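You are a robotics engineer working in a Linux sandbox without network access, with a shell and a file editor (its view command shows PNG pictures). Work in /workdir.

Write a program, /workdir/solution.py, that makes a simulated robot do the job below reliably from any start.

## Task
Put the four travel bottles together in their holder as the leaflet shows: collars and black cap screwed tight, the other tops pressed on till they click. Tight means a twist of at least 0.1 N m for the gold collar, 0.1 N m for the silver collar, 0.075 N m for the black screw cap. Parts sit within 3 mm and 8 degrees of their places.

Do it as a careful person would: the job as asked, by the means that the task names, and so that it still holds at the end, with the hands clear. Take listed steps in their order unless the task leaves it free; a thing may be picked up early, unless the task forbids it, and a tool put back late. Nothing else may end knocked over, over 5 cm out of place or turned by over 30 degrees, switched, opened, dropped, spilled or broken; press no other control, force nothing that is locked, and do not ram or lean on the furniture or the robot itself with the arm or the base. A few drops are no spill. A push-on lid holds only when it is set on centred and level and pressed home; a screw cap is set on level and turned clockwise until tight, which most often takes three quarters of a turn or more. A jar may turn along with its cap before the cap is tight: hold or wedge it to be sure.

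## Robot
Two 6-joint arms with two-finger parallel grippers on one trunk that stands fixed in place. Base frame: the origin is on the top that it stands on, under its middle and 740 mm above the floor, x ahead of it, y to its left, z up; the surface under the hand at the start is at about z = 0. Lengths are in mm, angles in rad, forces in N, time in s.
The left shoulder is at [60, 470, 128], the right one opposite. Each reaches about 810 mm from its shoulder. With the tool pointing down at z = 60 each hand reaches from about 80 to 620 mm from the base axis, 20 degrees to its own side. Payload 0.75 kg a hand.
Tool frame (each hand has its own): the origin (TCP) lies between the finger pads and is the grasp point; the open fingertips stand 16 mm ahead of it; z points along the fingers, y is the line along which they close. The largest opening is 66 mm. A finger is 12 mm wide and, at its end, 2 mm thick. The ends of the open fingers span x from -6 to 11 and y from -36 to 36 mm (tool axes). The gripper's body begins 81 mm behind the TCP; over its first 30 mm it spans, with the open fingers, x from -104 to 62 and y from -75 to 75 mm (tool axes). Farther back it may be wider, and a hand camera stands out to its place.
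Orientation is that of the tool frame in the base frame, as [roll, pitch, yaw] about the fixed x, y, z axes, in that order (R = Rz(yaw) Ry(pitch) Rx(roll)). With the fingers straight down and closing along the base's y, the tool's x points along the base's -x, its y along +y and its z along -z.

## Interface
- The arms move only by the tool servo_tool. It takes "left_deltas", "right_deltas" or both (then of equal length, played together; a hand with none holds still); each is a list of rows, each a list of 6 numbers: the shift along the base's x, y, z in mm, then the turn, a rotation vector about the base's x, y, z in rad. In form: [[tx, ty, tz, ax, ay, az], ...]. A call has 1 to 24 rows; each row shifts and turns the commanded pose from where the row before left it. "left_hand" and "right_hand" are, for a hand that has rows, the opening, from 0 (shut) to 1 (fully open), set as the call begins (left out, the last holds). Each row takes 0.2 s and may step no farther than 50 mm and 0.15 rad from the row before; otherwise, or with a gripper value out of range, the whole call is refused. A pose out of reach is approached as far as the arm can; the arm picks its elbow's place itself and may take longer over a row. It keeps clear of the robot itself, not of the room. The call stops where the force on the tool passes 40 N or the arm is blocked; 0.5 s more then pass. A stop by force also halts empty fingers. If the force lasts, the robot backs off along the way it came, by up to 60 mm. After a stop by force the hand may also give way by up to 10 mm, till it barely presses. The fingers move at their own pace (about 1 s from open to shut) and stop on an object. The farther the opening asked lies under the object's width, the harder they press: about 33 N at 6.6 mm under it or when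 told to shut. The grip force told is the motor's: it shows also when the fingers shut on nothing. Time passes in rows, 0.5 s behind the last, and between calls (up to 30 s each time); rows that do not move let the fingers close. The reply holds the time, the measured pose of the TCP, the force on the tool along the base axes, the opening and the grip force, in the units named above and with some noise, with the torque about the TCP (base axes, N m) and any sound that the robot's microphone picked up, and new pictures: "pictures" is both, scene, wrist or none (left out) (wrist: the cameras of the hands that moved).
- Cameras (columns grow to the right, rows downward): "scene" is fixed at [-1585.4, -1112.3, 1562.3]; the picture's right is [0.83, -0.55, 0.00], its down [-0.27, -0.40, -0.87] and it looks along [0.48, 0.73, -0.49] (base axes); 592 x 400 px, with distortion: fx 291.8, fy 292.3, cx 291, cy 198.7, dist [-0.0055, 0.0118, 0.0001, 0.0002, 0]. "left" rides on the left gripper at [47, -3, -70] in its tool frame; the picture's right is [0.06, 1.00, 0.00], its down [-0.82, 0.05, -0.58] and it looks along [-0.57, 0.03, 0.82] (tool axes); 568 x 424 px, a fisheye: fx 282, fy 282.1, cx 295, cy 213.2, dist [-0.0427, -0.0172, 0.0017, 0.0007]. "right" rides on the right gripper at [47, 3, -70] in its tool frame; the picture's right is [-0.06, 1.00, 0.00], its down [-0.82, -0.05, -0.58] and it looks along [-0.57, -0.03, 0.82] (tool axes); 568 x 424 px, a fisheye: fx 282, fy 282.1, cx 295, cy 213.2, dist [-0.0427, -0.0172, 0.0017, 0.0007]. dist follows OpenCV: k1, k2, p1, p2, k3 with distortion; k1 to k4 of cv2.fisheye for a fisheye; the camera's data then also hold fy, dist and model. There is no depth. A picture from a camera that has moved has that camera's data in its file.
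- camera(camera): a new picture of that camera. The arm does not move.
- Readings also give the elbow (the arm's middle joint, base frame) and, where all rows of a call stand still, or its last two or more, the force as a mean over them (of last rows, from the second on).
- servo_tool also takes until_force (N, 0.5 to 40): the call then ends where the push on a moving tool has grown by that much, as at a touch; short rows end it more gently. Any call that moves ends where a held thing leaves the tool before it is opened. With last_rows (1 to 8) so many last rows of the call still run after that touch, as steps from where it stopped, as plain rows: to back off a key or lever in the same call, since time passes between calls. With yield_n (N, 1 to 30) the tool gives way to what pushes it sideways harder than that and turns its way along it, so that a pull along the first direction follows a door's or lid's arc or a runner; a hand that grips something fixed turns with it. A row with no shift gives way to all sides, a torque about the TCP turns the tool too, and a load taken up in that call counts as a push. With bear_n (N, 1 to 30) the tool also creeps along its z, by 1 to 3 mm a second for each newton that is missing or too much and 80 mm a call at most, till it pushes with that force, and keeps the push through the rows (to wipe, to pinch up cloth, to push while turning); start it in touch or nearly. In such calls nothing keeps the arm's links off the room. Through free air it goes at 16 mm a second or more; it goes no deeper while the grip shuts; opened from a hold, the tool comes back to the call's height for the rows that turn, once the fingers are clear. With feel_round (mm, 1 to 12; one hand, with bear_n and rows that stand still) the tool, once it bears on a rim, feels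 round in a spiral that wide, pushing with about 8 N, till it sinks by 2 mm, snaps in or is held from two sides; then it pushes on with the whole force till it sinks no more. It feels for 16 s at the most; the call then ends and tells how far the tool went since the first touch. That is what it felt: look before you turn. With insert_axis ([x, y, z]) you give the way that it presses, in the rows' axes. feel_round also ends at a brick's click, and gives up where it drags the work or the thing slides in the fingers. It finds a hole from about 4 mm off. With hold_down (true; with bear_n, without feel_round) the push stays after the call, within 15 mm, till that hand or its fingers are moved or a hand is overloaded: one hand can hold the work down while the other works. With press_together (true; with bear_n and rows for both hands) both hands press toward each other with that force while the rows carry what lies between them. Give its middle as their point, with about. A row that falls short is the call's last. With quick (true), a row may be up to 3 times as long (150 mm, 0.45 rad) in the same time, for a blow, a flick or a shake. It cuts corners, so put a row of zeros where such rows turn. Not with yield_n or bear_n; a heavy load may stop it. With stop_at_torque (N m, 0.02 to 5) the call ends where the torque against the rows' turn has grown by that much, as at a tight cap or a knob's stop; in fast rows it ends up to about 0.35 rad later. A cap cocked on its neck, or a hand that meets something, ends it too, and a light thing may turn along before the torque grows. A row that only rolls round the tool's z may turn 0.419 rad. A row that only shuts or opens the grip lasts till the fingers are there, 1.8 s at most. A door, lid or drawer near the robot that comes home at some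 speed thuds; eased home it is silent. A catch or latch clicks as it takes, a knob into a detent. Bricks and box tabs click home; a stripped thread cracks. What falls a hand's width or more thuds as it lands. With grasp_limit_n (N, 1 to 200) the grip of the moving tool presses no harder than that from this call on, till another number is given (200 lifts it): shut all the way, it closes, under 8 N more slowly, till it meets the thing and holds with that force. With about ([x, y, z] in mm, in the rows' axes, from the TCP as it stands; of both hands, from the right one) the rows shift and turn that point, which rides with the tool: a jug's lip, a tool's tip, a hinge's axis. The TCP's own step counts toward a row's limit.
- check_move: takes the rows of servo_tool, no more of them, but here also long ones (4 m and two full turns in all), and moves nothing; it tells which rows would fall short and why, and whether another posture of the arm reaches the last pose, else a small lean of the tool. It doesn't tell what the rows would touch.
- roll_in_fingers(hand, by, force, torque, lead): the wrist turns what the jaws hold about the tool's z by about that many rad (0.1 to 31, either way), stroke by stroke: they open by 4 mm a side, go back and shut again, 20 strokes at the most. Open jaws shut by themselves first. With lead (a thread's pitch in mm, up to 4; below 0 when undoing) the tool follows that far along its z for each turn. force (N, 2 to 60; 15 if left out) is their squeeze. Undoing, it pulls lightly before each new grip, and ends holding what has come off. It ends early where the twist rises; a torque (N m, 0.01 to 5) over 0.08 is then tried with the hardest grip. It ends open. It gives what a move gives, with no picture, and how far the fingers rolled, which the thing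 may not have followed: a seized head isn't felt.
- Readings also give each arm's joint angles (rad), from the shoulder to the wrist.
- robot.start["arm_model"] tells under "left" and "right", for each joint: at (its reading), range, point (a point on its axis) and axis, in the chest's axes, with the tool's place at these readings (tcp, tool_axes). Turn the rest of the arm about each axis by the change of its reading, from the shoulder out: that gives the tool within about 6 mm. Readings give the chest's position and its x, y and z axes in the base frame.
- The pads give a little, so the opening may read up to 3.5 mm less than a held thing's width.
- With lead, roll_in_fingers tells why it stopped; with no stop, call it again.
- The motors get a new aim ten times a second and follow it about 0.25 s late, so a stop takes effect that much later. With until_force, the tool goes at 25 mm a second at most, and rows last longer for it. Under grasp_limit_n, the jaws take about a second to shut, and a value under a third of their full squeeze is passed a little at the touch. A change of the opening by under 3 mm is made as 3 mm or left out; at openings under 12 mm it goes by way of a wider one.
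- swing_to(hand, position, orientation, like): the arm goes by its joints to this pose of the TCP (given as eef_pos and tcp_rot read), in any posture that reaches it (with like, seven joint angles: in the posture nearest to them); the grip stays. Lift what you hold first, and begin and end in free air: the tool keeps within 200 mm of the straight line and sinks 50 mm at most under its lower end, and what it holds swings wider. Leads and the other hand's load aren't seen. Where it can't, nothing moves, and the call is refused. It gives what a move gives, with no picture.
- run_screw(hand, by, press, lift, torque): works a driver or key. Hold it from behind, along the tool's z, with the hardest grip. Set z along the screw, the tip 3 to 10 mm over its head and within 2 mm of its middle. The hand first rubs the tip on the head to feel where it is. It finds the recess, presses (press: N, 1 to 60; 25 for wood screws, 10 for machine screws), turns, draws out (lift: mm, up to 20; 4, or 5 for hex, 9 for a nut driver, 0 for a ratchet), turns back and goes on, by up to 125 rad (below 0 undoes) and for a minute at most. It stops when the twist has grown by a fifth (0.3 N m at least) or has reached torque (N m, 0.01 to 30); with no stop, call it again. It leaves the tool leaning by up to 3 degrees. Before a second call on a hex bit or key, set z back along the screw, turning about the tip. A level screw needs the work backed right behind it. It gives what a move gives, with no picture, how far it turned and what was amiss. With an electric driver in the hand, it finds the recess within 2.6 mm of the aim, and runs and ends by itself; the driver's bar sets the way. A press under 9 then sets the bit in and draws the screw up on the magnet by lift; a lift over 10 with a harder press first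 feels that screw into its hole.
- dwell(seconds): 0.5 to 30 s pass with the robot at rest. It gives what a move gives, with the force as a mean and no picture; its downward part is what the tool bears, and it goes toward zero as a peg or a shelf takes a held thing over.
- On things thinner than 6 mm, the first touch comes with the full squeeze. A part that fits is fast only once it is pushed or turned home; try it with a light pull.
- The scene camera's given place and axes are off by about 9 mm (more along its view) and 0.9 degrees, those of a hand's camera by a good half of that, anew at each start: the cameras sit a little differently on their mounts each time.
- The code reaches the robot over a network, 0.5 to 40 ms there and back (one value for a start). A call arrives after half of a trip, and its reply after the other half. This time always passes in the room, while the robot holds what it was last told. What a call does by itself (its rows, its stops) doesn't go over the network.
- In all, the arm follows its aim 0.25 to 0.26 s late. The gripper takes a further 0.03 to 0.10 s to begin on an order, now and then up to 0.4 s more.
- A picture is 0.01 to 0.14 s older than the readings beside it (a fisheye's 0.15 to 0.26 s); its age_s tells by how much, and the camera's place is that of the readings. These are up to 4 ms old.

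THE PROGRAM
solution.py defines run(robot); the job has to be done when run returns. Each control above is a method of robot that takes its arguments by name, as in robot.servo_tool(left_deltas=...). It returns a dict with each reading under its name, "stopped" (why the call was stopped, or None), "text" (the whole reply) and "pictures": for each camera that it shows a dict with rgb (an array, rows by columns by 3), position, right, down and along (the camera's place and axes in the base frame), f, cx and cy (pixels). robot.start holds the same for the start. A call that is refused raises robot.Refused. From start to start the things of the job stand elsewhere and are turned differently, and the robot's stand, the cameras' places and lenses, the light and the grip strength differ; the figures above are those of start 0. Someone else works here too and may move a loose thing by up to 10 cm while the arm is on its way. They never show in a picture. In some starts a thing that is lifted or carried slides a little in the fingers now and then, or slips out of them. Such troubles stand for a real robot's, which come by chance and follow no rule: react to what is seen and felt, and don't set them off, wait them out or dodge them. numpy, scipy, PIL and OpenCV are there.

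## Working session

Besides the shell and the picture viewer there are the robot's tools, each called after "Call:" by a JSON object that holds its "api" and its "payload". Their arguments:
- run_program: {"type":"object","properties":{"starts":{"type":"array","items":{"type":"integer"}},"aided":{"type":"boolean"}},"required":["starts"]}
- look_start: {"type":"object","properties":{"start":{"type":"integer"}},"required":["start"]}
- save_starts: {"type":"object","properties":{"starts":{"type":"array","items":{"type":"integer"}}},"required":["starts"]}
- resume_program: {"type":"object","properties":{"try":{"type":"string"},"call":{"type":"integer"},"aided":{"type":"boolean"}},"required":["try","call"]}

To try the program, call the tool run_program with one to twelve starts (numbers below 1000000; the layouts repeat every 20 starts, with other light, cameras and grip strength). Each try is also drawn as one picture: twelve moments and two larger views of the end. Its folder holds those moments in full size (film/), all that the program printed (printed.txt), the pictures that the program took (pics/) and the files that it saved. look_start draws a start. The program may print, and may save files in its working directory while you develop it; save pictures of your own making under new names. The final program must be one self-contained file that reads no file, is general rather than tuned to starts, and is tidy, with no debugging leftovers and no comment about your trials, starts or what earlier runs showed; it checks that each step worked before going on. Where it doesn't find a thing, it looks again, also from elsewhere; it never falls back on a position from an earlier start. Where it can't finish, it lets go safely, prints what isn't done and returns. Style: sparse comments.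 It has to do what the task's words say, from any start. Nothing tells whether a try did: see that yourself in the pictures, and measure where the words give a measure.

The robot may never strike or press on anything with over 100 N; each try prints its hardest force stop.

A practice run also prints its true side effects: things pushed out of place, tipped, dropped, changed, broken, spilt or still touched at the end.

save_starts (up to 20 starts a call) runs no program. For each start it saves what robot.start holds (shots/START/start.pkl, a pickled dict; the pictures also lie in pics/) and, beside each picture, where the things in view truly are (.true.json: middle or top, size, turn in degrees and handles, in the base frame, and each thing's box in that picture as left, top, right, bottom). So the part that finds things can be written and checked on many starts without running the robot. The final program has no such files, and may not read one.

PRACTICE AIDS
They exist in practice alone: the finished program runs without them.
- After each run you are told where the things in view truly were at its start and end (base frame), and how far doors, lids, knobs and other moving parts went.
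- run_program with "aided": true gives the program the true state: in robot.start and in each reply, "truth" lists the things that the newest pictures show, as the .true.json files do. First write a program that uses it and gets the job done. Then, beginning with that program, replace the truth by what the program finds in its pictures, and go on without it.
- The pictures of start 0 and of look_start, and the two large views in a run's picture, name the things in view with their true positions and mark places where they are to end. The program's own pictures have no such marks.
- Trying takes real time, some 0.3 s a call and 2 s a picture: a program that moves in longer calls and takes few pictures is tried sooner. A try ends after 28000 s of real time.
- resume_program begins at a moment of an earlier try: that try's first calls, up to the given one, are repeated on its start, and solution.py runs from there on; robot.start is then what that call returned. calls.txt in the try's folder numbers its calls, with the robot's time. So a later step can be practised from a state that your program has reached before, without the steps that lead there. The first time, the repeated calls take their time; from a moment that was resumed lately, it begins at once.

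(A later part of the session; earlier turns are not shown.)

```bash
cd /workdir && ls && wc -l src/*.py && cat build.py && cat src/k_job.py
```

```text
build.py
dev
pics
runs
shots
solution.py
src
start0
  154 src/a_geo.py
  105 src/b_shapes.py
   62 src/b_things.py
  201 src/c_view.py
  197 src/d_scene.py
   86 src/d_search.py
  195 src/d_sight.py
  154 src/e_arm.py
   58 src/f_room.py
  126 src/g_hand.py
   68 src/h_desk.py
  174 src/i_plan.py
  219 src/j_handle.py
  216 src/k_job.py
 2015 total
import sys, glob
src = '\n\n'.join(open(f).read() for f in sorted(glob.glob('/workdir/src/*.py')))
open('/workdir/dev/lib.py', 'w').write(src)
if len(sys.argv) > 1:
    src += '\n\n' + open('/workdir/dev/harness.py').read() + '\n\n' + open(sys.argv[1]).read()
open('/workdir/solution.py', 'w').write(src)
# ---------------------------------------------------------------- the job

class Job(Handler):
    def check_end(self, part):
        """From afar a part's two ends can look alike: looks closely which is which."""
        if part.stance == LYING:
            mouth = (part.shape.edges[:, 13] == RIM).any()
            headings = math.atan2(part.T[1, 2], part.T[0, 2]) + (np.array([0, 180, 20, -20, 160, 200]) + 90 * (not mouth)) * DEG
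            view = self.look_at(part.middle, headings, 125, (50, 35) if mouth else (20, 35, 10))
        else:
            view = self.look_at(part.middle, np.arange(-90, 91, 30) * DEG, 140, (35, 20))
        if view:
            self.observe(view)
            self.sight.tell_ends(view, part)
            if not self.observe(view, part)[0]:
                raise Lost(part)
            part.sure = True

    def glance(self, point, headings, distance):
        view = self.look_at(point, np.array(headings) * DEG, distance, (20, 35))
        if view:
            self.observe(view)
        return [view] if view else []

    def seek(self, part, views=()):
        """Looks round where the part last was, then everywhere, and closely at whatever may be it."""
        views, last, checked = list(views), part.hint, []
        rounds = [(-15, 0, 15), (-70, -50, -30), (30, 50, 70)] * (last is not None) + [None]
        stances = sorted((UPRIGHT, LYING, INVERTED), key=lambda stance: stance != part.usual)

        def shown_in(pictures, least=.7):
            return bool(pictures) and self.sight.find(part, Search(self.scene, pictures), stances, least)

        part.hint = None
        while not shown_in(views):
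            if part.hint is not None and len(checked) < 4 and all(norm(part.hint - spot) > 15 for spot in checked):
                checked.append(part.hint)
                close = self.glance(part.hint, range(-90, 91, 30), 160)
                if shown_in(close):
                    break
                views += close
            elif rounds:
                headings = rounds.pop(0)
                views += self.glance(last * [1, 1, 0], headings, 240) if headings else self.survey(NEAR + FAR)
            else:
                return shown_in(views, .55)
        return True

    def take_stock(self):
        """Finds the fixtures and all the parts."""
        sight, views = self.sight, []
        for higher in (0, 50, -30):
            views += self.survey(NEAR, higher)
            if (sight.holder.T is not None or sight.calibrate(views)) and sight.find_rack(views):
                break
        if sight.holder.T is None:
            raise Trouble('the holder is not to be seen')
        self.room.background = [(BACKGROUND, pose(p=sight.holder.T[:3, 3]))]
        sight.find_leaflet(views)
        for view in self.survey(FAR):
            self.observe(view)
            views.append(view)
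        if sight.rack.T is None and not sight.find_rack(views):
            raise Trouble('the rack is not to be seen')
        if sight.leaflet.T is None:
            sight.find_leaflet(views)
        search = Search(self.scene, views)
        for part in self.parts.values():
            sight.find(part, search, [] if part.name in HANGS else [part.usual], .7)
        for part in self.parts.values():
            if part.T is None:
                self.seek(part, views)

    def fetch(self, step):
        part = self.parts[step.name]
        if part.name in ROLLING and not part.sure:
            self.check_end(part)
        lift = self.lift(part)
        self.take(step, *self.plan(step)).rise(lift, free=False)

    def deliver(self, step):
        part = self.parts[step.name]
        hand = self.hands[part.hand]
        self.check_hold(hand)
        place, spin = self.destination(step, self.grip.width, 8 * part.tries)
        if place.onward:
            part.sure, part.tries = part.sure and not part.tries, 0
            return self.set_down(part, hand, place.T @ pose(rz(spin)))
        part.tries += 1
        self.insert(step, hand, spin)
        if step.rest and not step.screwed:
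            part.fast = self.press(hand, (10, 16, 22) if hand.tool[2, 2] < -.98 else (), step.rest + 2)
        self.leave(step, hand)

    def screw(self, step):
        hand = self.take(step, *self.approach(step, [step.grips[0]], wound=True))
        self.parts[step.name].fast = self.stroke(step, hand)
        self.leave(step, hand)

    def click(self, step):
        """Presses the part home with the fingertips."""
        part, self.link.heard = self.parts[step.name], ''
        hand, goal = self.come_to(step, *self.approach(step, step.pushes), opening=step.pushes[0].width)
        hand.ease(goal(4))
        hand.settle(goal(4), height=2)
        hand.ease(goal(-1.5), speed=.1, free=False)
        part.fast, part.presses = self.press(hand, (10, 16, 22, 28, 33), step.rest + 6), part.presses + 1
        hand.push(0, 1)
        self.leave(step, hand)

    def askew(self, step):
        return step.rest and self.base(step).T[2, 2] < math.cos(2.5 * DEG)

    def straighten(self, step):
        """Frees a bottle that has jammed aslant in its pocket, by its top."""
        part, bottle = self.parts[step.name], next(s for s in STEPS if s.name == step.bottle)
        hand = self.take(step, *self.approach(step, [step.grips[lean] for lean in (0, 15, -15)]))
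        T = self.scene.placed(part)[0]
        level = pose(turn_onto(T[:3, 2], UP) @ T[:3, :3], self.target(bottle)[:3, 3] + step.seat * UP) @ inv(part.T)
        hand.ease(shifted(level, 3 * UP), free=False)
        hand.settle(shifted(level, 3 * UP))
        hand.ease(level, free=False)
        for other in STEPS:
            if self.parts[other.name] in self.stack(step):
                self.seat(other)
        self.leave(step, hand)

    def tug(self, step):
        """Lifts a part that gave no click. It is fast if its bottle comes along; else it stays in the hand."""
        part, bottle, sight = self.parts[step.name], self.base(step), self.sight
        hand = self.take(step, *self.approach(step, [step.grips[lean] for lean in (0, 15, -15)]))
        low = hand.tool
        hand.rise(10, speed=.15, look=True, free=False)
        view = hand.view()
        image, standing, qualities = view.image(), bottle.T, []
        for bottle.T in (shifted(standing, hand.tool[:3, 3] - low[:3, 3]), standing):
            qualities.append(self.scene.fit(view, image, bottle, spread(.7, 1.5)).quality)
        part.presses, part.fast = 0, qualities[0] > qualities[1]
        if part.fast:
            hand.ease(low, free=False)
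            hand.push(5, 2)
            self.leave(step, hand)
        else:
            part.tries += 1
            hand.rise(step.gates[0] + 10, free=False)

    def recover(self, trouble):
        hand = self.hands[self.active]
        lost = trouble.part if isinstance(trouble, Lost) else None
        if hand.held and abs(hand.opening + 1 - self.grip.width) > 4:
            lost = hand.held
        if lost:
            lost.lose(self.scene.placed(lost)[0])
        if isinstance(trouble, Blocked):
            hand.arm.forget_aim()
        if not hand.held:
            hand.grip(STROKE if hand.tool[2, 3] > 150 else hand.opening + 8)
        if isinstance(trouble, Blocked):
            hand.arm.run([hand.raised(hand.arm.q, 30)], .3, free=False)

    def carry_out(self, step):
        part, troubles, straightened, placed = self.parts[step.name], 0, 0, None
        for _ in range(40):
            try:
                if part.T is None:
                    if not self.seek(part):
                        if placed is None:
                            raise Trouble('not found')
                        part.T = placed
                        self.seat(step)
                elif part.hand:
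                    placed = None
                    self.deliver(step)
                elif part.on is not self.base(step):
                    self.fetch(step)
                elif step.screwed and not part.fast:
                    self.screw(step)
                elif step.rest and not part.fast:
                    self.click(step) if part.presses < 2 else self.tug(step)
                elif self.askew(step) and straightened < 2:
                    straightened += 1
                    self.straighten(step)
                else:
                    return
            except Trouble as trouble:
                troubles += 1
                placed = part.T if part.on is self.base(step) else placed
                self.recover(trouble)
                if troubles > 8:
                    raise
        raise Trouble('too many tries')

    def withdraw(self):
        """Sets down whatever is held, and parks the hand."""
        hand = self.hands[self.active]
        for _ in range(3):
            try:
                if hand.held:
                    step = next(step for step in STEPS if step.name == hand.held.name)
                    place, spin = self.destination(step, self.grip.width, np.inf)
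                    self.set_down(hand.held, hand, place.T @ pose(rz(spin)))
                return hand.travel(station(hand.h, *PARKED), STROKE)
            except Trouble as trouble:
                self.recover(trouble)


def run(robot):
    job, open_steps = Job(robot), list(STEPS)
    try:
        job.take_stock()
        while open_steps:
            job.carry_out(open_steps[0])
            open_steps.pop(0)
    except Exception as trouble:
        print(f'Stopped ({trouble}). Not in place: ' + ', '.join(step.name for step in open_steps))
    job.withdraw()
```

```bash
cd /workdir && cat src/g_hand.py
```

```text
# ---------------------------------------------------------------- one hand

PAD = np.array([0, 0, 10.])


def between(a, b, step=.04):
    n = int(abs(b - a).max() / step) + 1
    return [a + (b - a) * k / n for k in range(1, n + 1)]


class Hand:
    """Moves in the scene's true coordinates."""

    def __init__(self, link, h, sight, room):
        self.link, self.h, self.sight, self.scene, self.room = link, h, sight, sight.scene, room
        self.arm = Arm(link, h)

    @property
    def tool(self):
        return self.scene.tool(self.h)[0]

    @property
    def opening(self):
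        return self.link.opening(self.h)

    @property
    def held(self):
        return next((b for b in self.scene.bodies if b.hand == self.h and b.T is not None), None)

    def gap_at(self, q, opening):
        load = self.held and (self.held.shape, self.held.T)
        return min(self.room.gap(self.scene.tool(self.h, q)[0], opening, load=load), self.room.arm_gap(self.h, q))

    def raised(self, q, by):
        """The posture that much higher, drawn in toward the shoulder as far as need be."""
        T = fk(self.h, q)
        inward = unit((shoulder(self.h) - T[:3, 3]) * [1, 1, 0])
        for back in (0, 25, 50, 80, -40, 120) if by else ():
            higher = ik(self.h, shifted(T, by * UP + back * inward))
            if slack(higher) > 0:
                return higher
        return q

    def route(self, goal, opening):
        start, best = self.arm.q, (-np.inf, None)
        ends = [(fk(self.h, q)[:3, 3], .6 * self.gap_at(q, opening)) for q in (start, goal)]
        for z, via in [(z, via) for via in (False, True) for z in (0, 110, 160, 210, 270, 330)]:
            a, b = (self.raised(q, max(0, z - p[2])) for q, (p, _) in zip((start, goal), ends))
            middle = (a + b) / 2
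            corners = [start, a, self.raised(np.r_[middle[0], -.3, 1.7, 0, 1.5, middle[5]], 0) if via else middle, b, goal]
            path = [q for u, v in zip(corners, corners[1:]) for q in between(u, v)]
            spare = 1.
            for q in path:
                here = fk(self.h, q)[:3, 3]
                wanted = min([16] + [gap + .15 * norm(here - p) for p, gap in ends])
                spare = min(spare, self.gap_at(q, opening) - wanted)
                if spare < min(best[0], 0):
                    break
            if spare > best[0]:
                best = spare, path
            if spare >= 0:
                break
        if best[0] < -10:
            raise Trouble('no clear way')
        return best[1]

    def travel(self, goal, opening=None, look=False):
        """Takes the joints to `goal` through free air."""
        path = self.route(goal, max(self.opening, opening or 0))
        if not self.arm.run(path, .75 if self.held else .95, opening=opening, pictures='wrist' if look else 'none'):
            raise Blocked('stopped on the way')

    def line_to(self, goal):
        start = self.tool
        twist = twist_to(start, goal)
        n = int(max(norm(twist[:3]) / 8, norm(twist[3:]) / .05)) + 1
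        path = [self.scene.joints_for(self.h, nudged(start, twist * k / n)) for k in range(1, n + 1)]
        if any(q is None for q in path):
            raise Trouble('out of reach')
        return path

    def move(self, goal, speed=.35, look=False, **options):
        return self.arm.run(self.line_to(goal), speed, pictures='wrist' if look else 'none', **options)

    def rise(self, by, **options):
        return self.move(shifted(self.tool, by * UP), **options)

    def miss(self, goal, point):
        """The twist from the tool's pose to `goal`, about a point that rides with the tool."""
        return twist_to(self.tool @ pose(p=point), goal @ pose(p=point))

    def ease(self, goal, point=PAD, speed=.15, look=False, **options):
        """A short move. The waist follows small steps poorly, so it keeps still where the wrist can stand in."""
        path = self.line_to(goal)
        J = carry_over(goal[:3, :3] @ point) @ jacobian(self.h, path[-1])
        weights = np.array([1, 1, 1, 20, 20, 20])
        step = np.r_[1, np.linalg.lstsq(J[:, 1:] * weights[:, None], -J[:, 0] * weights, rcond=None)[0]]
        if norm((J @ step)[3:]) * abs(path[-1][0] - self.arm.q[0]) < DEG:
            path = [q + step * (self.arm.q[0] - q[0]) for q in path]
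        return self.arm.run(path, speed, pictures='wrist' if look else 'none', **options)

    def settle(self, goal, point=PAD, within=1., height=1.2, tries=6):
        for _ in range(tries):
            if self.arm.bearing:
                goal = shifted(goal, max(0, 1.5 - self.miss(goal, point)[2]) * UP)
            miss = self.miss(goal, point)
            if norm(miss[:2]) < within and abs(miss[2]) < height and norm(miss[3:]) < 1.6 * DEG:
                break
            self.ease(goal, point)

    def push(self, force, rows=4, roll=0., **options):
        """Leads the joints by as much as it takes to bear down with that force, rolling the tool meanwhile."""
        arm = self.arm
        q = arm.q + [0, 0, 0, 0, 0, SIDE[self.h] * roll]
        lead = jacobian(self.h, q)[2] * -force / 1000 / STIFFNESS
        aim = q - arm.sag(q) + lead + np.clip(2 * lead, -arm.play, arm.play)
        return arm.send([arm.aim + (aim - arm.aim) * k / rows for k in range(1, rows + 1)], **options)

    def view(self):
        """The picture that came with the last move, or a new one."""
        pictures = self.link.reply.get('pictures', {})
        picture = pictures.pop(self.h, None) or self.link.robot.camera(camera=self.h)['pictures'][self.h]
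        return self.scene.view(self.h, picture)

    def grip(self, opening, rows=3):
        self.arm.send([], rows, opening)
```

```bash
cd /workdir && cat src/j_handle.py src/i_plan.py
```

```text
# ---------------------------------------------------------------- handling one part

PECKS = (0, 0), (0, 0), (1, 0), (-1, 0), (0, 1), (0, -1), (2, 0), (-2, 0), (0, 2), (0, -2), (3, 0), (-3, 0)
FULL_TURN, TIGHT = 10., .1


class Handler(Planner):
    grip = None

    def leeways(self, part):
        """How far the part may have moved unnoticed: likely, and at most."""
        if part.hand:
            doubt = part.doubt(part.T, (2, .3, 2), (.7, 6, 3 * part.square), PAD)
        elif part.on is self.sight.holder:
            doubt = spread((.7, .7, .3), (1.2, 1.2, 2))
        elif part.on is self.sight.rack:
            doubt = part.doubt(part.T, (1, 1, 2), (1, 1, 0))
        elif part.on:
            return [spread((.2, .2, 1.5), 0)]
        else:
            doubt = part.doubt(part.T, (2, 2, .2), (0, 0, 5 * (part.square or part.stance == LYING)))
        return doubt, 9 * doubt

    def observe(self, view, *focus):
        """Updates the scene from the view; tells which of the parts in focus were seen."""
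        sight, image, eye = self.sight, view.image(), self.scene.camera(view)[0][:3, 3]
        if view.openings[view.h] > STROKE - .5:
            sight.track(view, self.scene.jaws[view.h], image)
        for body in (sight.holder, sight.rack):
            if body.T is not None and norm(body.T[:3, 3] - eye) < 330:
                sight.track(view, body, image)
        return [any(sight.track(view, part, image, leeway, least).taken
                    for leeway, least in zip(self.leeways(part), (.5, .6))) for part in focus]

    def stack(self, step):
        """The step's bottle and what is on it."""
        return [p for p in self.parts.values() if p.on and (step.bottle or step.name) in (p.name, p.on.name)]

    def watch(self, step, view):
        """Observes the step's part along with what it goes onto; true if the part was seen."""
        part = self.parts[step.name]
        near = [p for p in self.stack(step) if p is not part and norm(p.middle - self.scene.camera(view)[0][:3, 3]) < 220]
        return self.observe(view, *near, part)[-1]

    def jostled(self, step):
        """A touched bottle may have shifted in its pocket."""
        bottle = self.parts[step.bottle or step.name]
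        if bottle.on:
            self.sight.loosen(bottle, spread((.6, .6, 0), (0, 0, 1)))

    def hover(self, hand, tool, least, opening):
        """The lowest posture above the tool pose that has room all round."""
        found = None
        for z in range(int(least), int(least) + 100, 12):
            q = self.scene.joints_for(hand.h, shifted(tool, z * UP))
            found = found if q is None else q
            if q is None or hand.gap_at(q, opening) > 11:
                break
        if found is None:
            raise Trouble('out of reach')
        return found

    def roomy(self, part, tool):
        """The widest handy opening that leaves the fingers room."""
        widths = [min(STROKE, self.grip.width + extra) for extra in (18, 14, 11, 8)]
        return next((w for w in widths if self.room.gap(tool, w, [part], floor=6) > 3), widths[-1])

    def check_hold(self, hand):
        if abs(hand.opening + 1 - self.grip.width) > 4:
            raise Trouble('not in the fingers')

    def come_to(self, step, h, grip, spin, opening=None):
        """Brings the hand to the part from above, looking as it goes."""
        part, hand, self.grip = self.parts[step.name], self.use(h), grip

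        def goal(z=0.):
            tool = part.T @ pose(rz(spin)) @ inv(grip.T)
            lowest = min(apply(tool, FINGER_POINTS * [1, side, 1] + [0, side * grip.width, 0])[:, 2].min() for side in (1, -1))
            return shifted(tool, (z + max(0, .5 - lowest)) * UP)

        planned, opening = goal(), opening or self.roomy(part, goal())
        hand.travel(self.hover(hand, planned, 30, opening), opening, look=True)
        for height in (part.height - grip.at + 9 if part.stance == UPRIGHT else part.width / 2 + 10, None):
            if not self.watch(step, hand.view()) and not height and part.on is not self.base(step):
                raise Lost(part)
            if norm(twist_to(planned, goal()) / [9, 9, 9, .25, .25, .25]) > 1:
                raise Trouble('not as it was')
            if height:
                hand.move(goal(height), look=True)
        return hand, goal

    def take(self, step, h, grip, spin):
        part, (hand, goal) = self.parts[step.name], self.come_to(step, h, grip, spin)
        opening = hand.opening
        hand.ease(goal(), speed=.2)
        hand.settle(goal())
        if hand.miss(goal(), PAD)[2] > -4.5:
            hand.grip(0, 6)
        if abs(hand.opening + 1 - grip.width) > 3:
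            hand.grip(opening)
            hand.rise(40)
            raise Lost(part) if part.on is self.base(step) and not self.in_place(step) else Trouble('missed')
        self.scene.put_in_hand(part, h, 0.)
        self.sight.loosen(part, part.doubt(part.T, (.3, 1.5, .3), (2, 1, 1), PAD))
        heights = (grip.at,) if abs(grip.T[1, 2]) > .5 else (grip.at - 10, grip.at + 10)
        self.scene.know(part, np.array([carry_over(z * part.T[:3, 2])[1] for z in heights]),
                        -np.array([apply(part.T, [0, 0, z])[1] for z in heights]), [.3] * len(heights))
        part.on = None
        return hand

    def release(self, part, hand):
        hand.push(0, 1)
        hand.grip(self.roomy(part, hand.tool), 2)
        self.scene.let_go(part, 0.)

    def set_down(self, part, hand, T):
        def goal(z):
            return shifted(T @ inv(part.T), z * UP)

        hand.travel(self.hover(hand, goal(0), 20, hand.opening), look=True)
        self.check_hold(hand)
        self.observe(hand.view(), part)
        hand.move(goal(4))
        hand.ease(goal(0), free=False)
        hand.push(4, 2)
        self.check_hold(hand)
        self.release(part, hand)
        self.scene.put(part, T, part.doubt(T, (3, 3, .2), (.2, .2, 4)))
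        hand.rise(40, look=True)
        if not self.observe(hand.view(), part)[0]:
            raise Lost(part)

    def sunk(self, hand, goal, point=PAD):
        """Whether the held part gets below the goal, if need be with a light push."""
        if hand.miss(goal, point)[2] < 0:
            hand.push(5, 3)
        return hand.miss(goal, point)[2] >= 0

    def peck(self, step, hand, goal, gate, ahead, across):
        """Aims the held part a little aside and lowers it; false where it lands on the rim."""
        part, left = self.parts[step.name], unit(hand.tool[:3, 1] * [1, 1, 0])
        point, aside = apply(part.T, [0, 0, min(step.gates[0] - gate, self.grip.at)]), across * left + ahead * cross(left, UP)
        hand.ease(shifted(goal(gate + 4), aside), point, .2, look=True, free=False)
        self.check_hold(hand)
        self.watch(step, hand.view())
        hand.settle(shifted(goal(gate + 4), aside), point, .9, 2)
        hand.ease(shifted(goal(max(gate - 7, step.rest - 2)), aside), point, .1, free=False)
        self.jostled(step)
        return self.sunk(hand, goal(max(gate - 4, step.rest + 3)), point)

    def insert(self, step, hand, spin):
        """Takes the held part down past each rim, to where it rests."""
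        part = self.parts[step.name]

        def goal(z):
            return shifted(self.target(step) @ pose(rz(spin)) @ inv(part.T), z * UP)

        hand.travel(self.hover(hand, goal(0), step.gates[0] + 18, hand.opening), look=True)
        self.check_hold(hand)
        self.watch(step, hand.view())
        self.link.heard = ''
        if all(any(self.peck(step, hand, goal, gate, *aside) for aside in PECKS) for gate in step.gates):
            hand.rise(hand.miss(goal(step.rest - 2), PAD)[2], speed=.12, free=False)
            if self.sunk(hand, goal(step.rest + 2)) or self.sunk(hand, goal(step.rest + 5)):
                return
        hand.rise(hand.miss(goal(step.gates[0] + 15), PAD)[2], speed=.2, free=False)
        raise Trouble('will not go in')

    def press(self, hand, forces, travel):
        """Bears down harder and harder till the part clicks, or the hand has sunk that far."""
        lowest = hand.tool[2, 3] - travel
        for force in forces:
            if 'snap' in self.link.heard or hand.tool[2, 3] < lowest or not hand.push(force, 3):
                break
        return 'snap' in self.link.heard

    def stroke(self, step, hand):
        """Turns the gripped part by small steps as far as the wrist goes; true once the twist shows that it is tight."""
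        part, side, gripped = self.parts[step.name], SIDE[hand.h], hand.opening
        twists, over = part.twists, 0
        while side * hand.arm.q[5] < 2.7 and hand.opening > gripped - 1.5:
            running = np.median(twists) if len(twists) > 3 else .15
            roll = .06 if twists and twists[-1] > running + .06 else .2
            if not hand.push(4, 2, roll, still=0):
                break
            part.turned += roll
            twists.append(self.link.reply[hand.h + '_moment'][2])
            excess = twists[-1] - running - TIGHT
            over = over + 1 + (excess > .06) if excess > .01 else 0
            if over >= 4:
                hand.push(0, 1, -.05)
                part.stalls += 1
                return part.turned > .7 * FULL_TURN or part.stalls > 2
        return False

    def seat(self, step):
        """Notes the part as sitting on its place."""
        part, base = self.parts[step.name], self.base(step)
        turn = round(math.atan2(*(inv(base.T) @ part.T)[1::-1, 0]) / (math.pi / 2)) * math.pi / 2
        above = 0 if part.fast else step.rest * max(0, 1 - part.turned / FULL_TURN)
        noise = spread((.6, .6, .1), (.2, .2, 2)) if part.square else spread((.3, .3, 1), (.5, .5, 0))
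        self.scene.put_on(part, base, inv(base.T) @ self.target(step) @ pose(rz(turn), above * UP), noise)
        part.on = base

    def in_place(self, step):
        """Looks for the part on its place from the side."""
        view = self.look_at(self.parts[step.name].middle, np.arange(-90, 91, 30) * DEG)
        return bool(view) and self.watch(step, view)

    def leave(self, step, hand):
        """Lets go of the part on its place, and looks how it sits."""
        part = self.parts[step.name]
        if part.hand:
            self.release(part, hand)
        self.seat(step)
        self.jostled(step)
        hand.rise(35, look=True)
        if not (self.watch(step, hand.view()) or step.screwed or part.fast or self.in_place(step)):
            raise Lost(part)
# ---------------------------------------------------------------- choosing grasps

SPINS = np.arange(0, 360, 15) * DEG
LEANS = sorted({sign * lean for lean in (0, 15, 30, 45, 52, 60, 75, 90, 110, 125, 140) for sign in (1, -1)})
SKEW = np.where(np.arange(len(SPINS)) % 6, np.inf, 0)
STAGING_AREAS = (180, 0), (380, 0), (260, -270), (260, 270)


class Grip:
    """T is the part's pose in the tool; the fingers meet it that far up its axis, where it is that wide."""

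    def __init__(self, R, at, depth, width, cost=0., aside=0.):
        self.T, self.at, self.width, self.cost = pose(R, [aside, 0, depth] - at * R[:, 2]), at, width, cost

    def clears(self, shape):
        """Whether the fingers keep off the wider pieces of the part."""
        wider = [solid for solid in shape.solids if solid.corners[:, 0].max() > self.width / 2 + .5]
        points = apply(inv(self.T), FINGER_POINTS + [0, self.width / 2, 0])
        return not wider or Shape(*wider).distance(points).min() > 2.5


class Step:
    """Where a part goes and how it is handled.

    seat: height of its lower end over the bottle's foot (a bottle's: over the table); rest: how far above that it
    comes to rest before it is fixed; gates: the heights above the seat at which it has to pass a rim;
    at, width, depth: where on the part, and how far along the tool's z, it is gripped;
    onto: the part that it is centred on.
    """

    def __init__(self, name, bottle, seat, rest, gates, at, width, depth, onto=None, screwed=False):
        self.name, self.bottle, self.seat, self.rest, self.gates = name, bottle, seat, rest, gates
        self.onto, self.screwed = onto or bottle, screwed
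        shape, self.grips = SHAPES[name], {}
        length = shape.high[2]
        for lean in LEANS:
            R = tool_axes(0, lean * DEG).T
            grips = [grip for grip in (Grip(R, at + up, depth, width) for up in range(4)) if grip.clears(shape)]
            if grips:
                self.grips[lean] = grips[0]
            if name in POCKETS and abs(lean) > 40:
                self.grips['body', lean] = Grip(R, .55 * length - 4, 8, 2 * shape.high[0], 1 + SKEW)
        for side in (1, -1) if name in ROLLING else ():
            self.grips['ends', side] = Grip(rot([side * math.pi / 2, 0, 0]), length / 2, depth, length, 2.)
        self.pushes = [Grip(tool_axes(0, lean * DEG).T, length, 16, 6, aside=2.5) for lean in (0, 10, -10)]


STEPS = [
    Step('spray bottle', None, 8, 0, [18], 69.5, 19.2, 11.5),
    Step('dropper bottle', None, 8, 0, [18], 63.5, 16.2, 11.5),
    Step('roller bottle', None, 8, 0, [18], 69.5, 14.2, 11.5),
    Step('dabber bottle', None, 8, 0, [18], 49.5, 16.2, 11.5),
    Step('spray pump', 'spray bottle', 12.5, 0, [61.5, 7.5], 71, 12.1, 10),
    Step('pipette', 'dropper bottle', 10.5, 0, [57.5], 67, 8.2, 10),
    Step('roller ball', 'roller bottle', 66, 1, [8], 14, 14, 12.5),
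    Step('glass stopper', 'dabber bottle', 12, 1, [42, 8], 54, 17.3, 9),
    Step('gold collar', 'spray bottle', 65, 5, [33, 11], 10, 27.2, 11.5, screwed=True),
    Step('silver collar', 'dropper bottle', 59, 4.5, [25, 12], 8.5, 24, 10.5, screwed=True),
    Step('black screw cap', 'roller bottle', 64, 4.5, [25, 10], 18, 22, 10, screwed=True),
    Step('spray head', 'spray bottle', 91, 6, [7], 8.5, 14, 10.5, 'spray pump'),
    Step('red bulb', 'dropper bottle', 73, 2, [11], 17, 17.8, 11.5, 'pipette'),
    Step('blue cap', 'spray bottle', 67, 2, [38, 12], 30, 33.7, 7)]


class Place:
    """A pose to put a part in, the cost of each grasp there, and the cost of the rest of the way."""

    def __init__(self, T, lift, costs, onward):
        self.T, self.lift, self.costs, self.onward = T, lift, costs, onward


class Planner(Desk):
    def base(self, step):
        return self.parts[step.bottle] if step.bottle else self.sight.holder

    def target(self, step):
        if step.bottle:
            bottle, mate = self.base(step).T, self.parts[step.onto]
            aside = apply(inv(bottle) @ mate.T, [0, 0, mate.height])[:2] if mate.on else (0, 0)
            return bottle @ pose(p=(*aside, step.seat))
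        return self.base(step).T @ pose(p=(0, POCKETS[step.name][0], step.seat))

    def lift(self, part):
        """How far the part has to rise to come free."""
        return max(30, part.on.T[2, 3] + part.on.shape.high[2] - part.T[2, 3] + 10 if part.on else 0)

    def rating(self, h, part, tool, width, lift):
        """The cost of working at this tool pose; infinite where it is out of reach or too tight."""
        if tool[2, 2] > -.4 or abs(tool[2, 1]) > .45 or slack(ik(h, tool)) < -.03:
            return np.inf
        gap = self.room.gap(tool, width + 8, [part], floor=6, limit=10)
        postures = [self.scene.joints_for(h, shifted(tool, z * UP)) for z in (0, lift)] if gap > -1 else [None]
        if min(map(slack, postures)) < .04 or self.room.arm_gap(h, postures[0]) < 10:
            return np.inf
        tilt = math.acos(min(1, -tool[2, 2]))
        tightness = 4 * ramp(gap, 7, 0) ** 2 + 8 * ramp(gap, 1, -1)
        return max(map(strain, postures)) + tightness + 6 * tool[2, 1] ** 2 + .5 * tilt + .6 * tilt ** 2

    def ratings(self, h, part, T, hold, width, lift):
        tools = T @ np.array([pose(rz(spin)) for spin in SPINS]) @ inv(hold)
        return np.array([self.rating(h, part, tool, width, lift) for tool in tools])

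    def costs(self, step, T, lift):
        """For each hand, grip and spin: the cost of gripping the part where it has the pose T."""
        return np.array([[self.ratings(h, self.parts[step.name], T, grip.T, grip.width, lift) + grip.cost / 2
                          for grip in step.grips.values()] for h in HANDS])

    def free_spots(self, part):
        grid = np.stack(np.meshgrid(np.arange(120, 480, 15), np.arange(-400, 401, 15), 15), -1).reshape(-1, 3)
        room = distance_to(grid, self.room.shapes([part]), 80)
        return [grid[np.argmin(norm(grid[:, :2] - area) + 12 * (80 - room)), :2] for area in STAGING_AREAS]

    def places(self, step):
        """The part's own place, then poses on the table from which it could be taken afresh."""
        part, target, lift = self.parts[step.name], self.target(step), step.gates[0] + 20
        own = Place(target, lift, self.costs(step, target, lift), 0.)
        yield own
        stances = [(UPRIGHT, 0)] if part.height < 3.45 * part.foot else []
        if part.height > 1.2 * part.width and not part.square:
            stances += [(LYING, yaw * DEG) for yaw in range(0, 360, 45)]
        spots = self.free_spots(part)
        for spot in spots:
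            for stance, yaw in stances:
                T = part.resting(stance, spot, yaw)
                costs = self.costs(step, T, 30)
                yield Place(T, 30, costs, 2.5 + min((costs.min(2) + own.costs.min(2)).min(), 30))
        for spot in spots if part.hand else ():
            yield Place(part.grounded(self.scene.placed(part)[0][:3, :3], spot), 30, None, 60.)

    def plan(self, step):
        """The hand, grip and spin to take the part with."""
        part, best = self.parts[step.name], (np.inf,)
        start = self.costs(step, part.T, self.lift(part) + 3)
        start[HANDS.index(OTHER[self.active])] += .3
        for place in self.places(step):
            total = start[..., None] + place.costs[..., None, :] + place.onward
            if part.square and not place.onward:
                total = total + [np.roll(SKEW, k) for k in range(len(SPINS))]
            best = min(best, (total.min(), *np.unravel_index(total.argmin(), total.shape)))
            if best[0] < 5.5 or np.isinf(start.min()):
                break
        if np.isinf(best[0]):
            raise Trouble('no way to grip it')
        return HANDS[best[1]], list(step.grips.values())[best[2]], SPINS[best[3]]

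    def destination(self, step, width, reluctance):
        """Where to put the held part, given how it lies in the fingers: the place and the spin about its axis."""
        part, best = self.parts[step.name], (np.inf, None, None)
        for place in self.places(step):
            total = self.ratings(part.hand, part, place.T, part.T, width, place.lift) + (place.onward or reluctance)
            if part.square and not place.onward:
                total += SKEW
            if total.min() < best[0]:
                best = total.min(), place, SPINS[total.argmin()]
            if best[0] < 5.5:
                break
        if np.isinf(best[0]):
            raise Trouble('nowhere to put it')
        return best[1:]

    def approach(self, step, grips, wound=False):
        """The hand, grip and spin for a part on its place, by the first grip that will do; if asked, wound back."""
        part = self.parts[step.name]
        for grip in grips:
            costs = np.array([self.ratings(h, part, part.T, grip.T, grip.width, 22) + .3 * (h != self.active)
                              for h in HANDS])
            if np.isfinite(costs.min()):
                i, k = np.unravel_index(costs.argmin(), costs.shape)
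                h = HANDS[i]
                if wound:
                    k = min(np.nonzero(np.isfinite(costs[i]))[0], key=lambda n: SIDE[h] * self.scene.joints_for(
                        h, part.T @ pose(rz(SPINS[n])) @ inv(grip.T))[5])
                return h, grip, SPINS[k]
        raise Trouble('no way to grip it')
```

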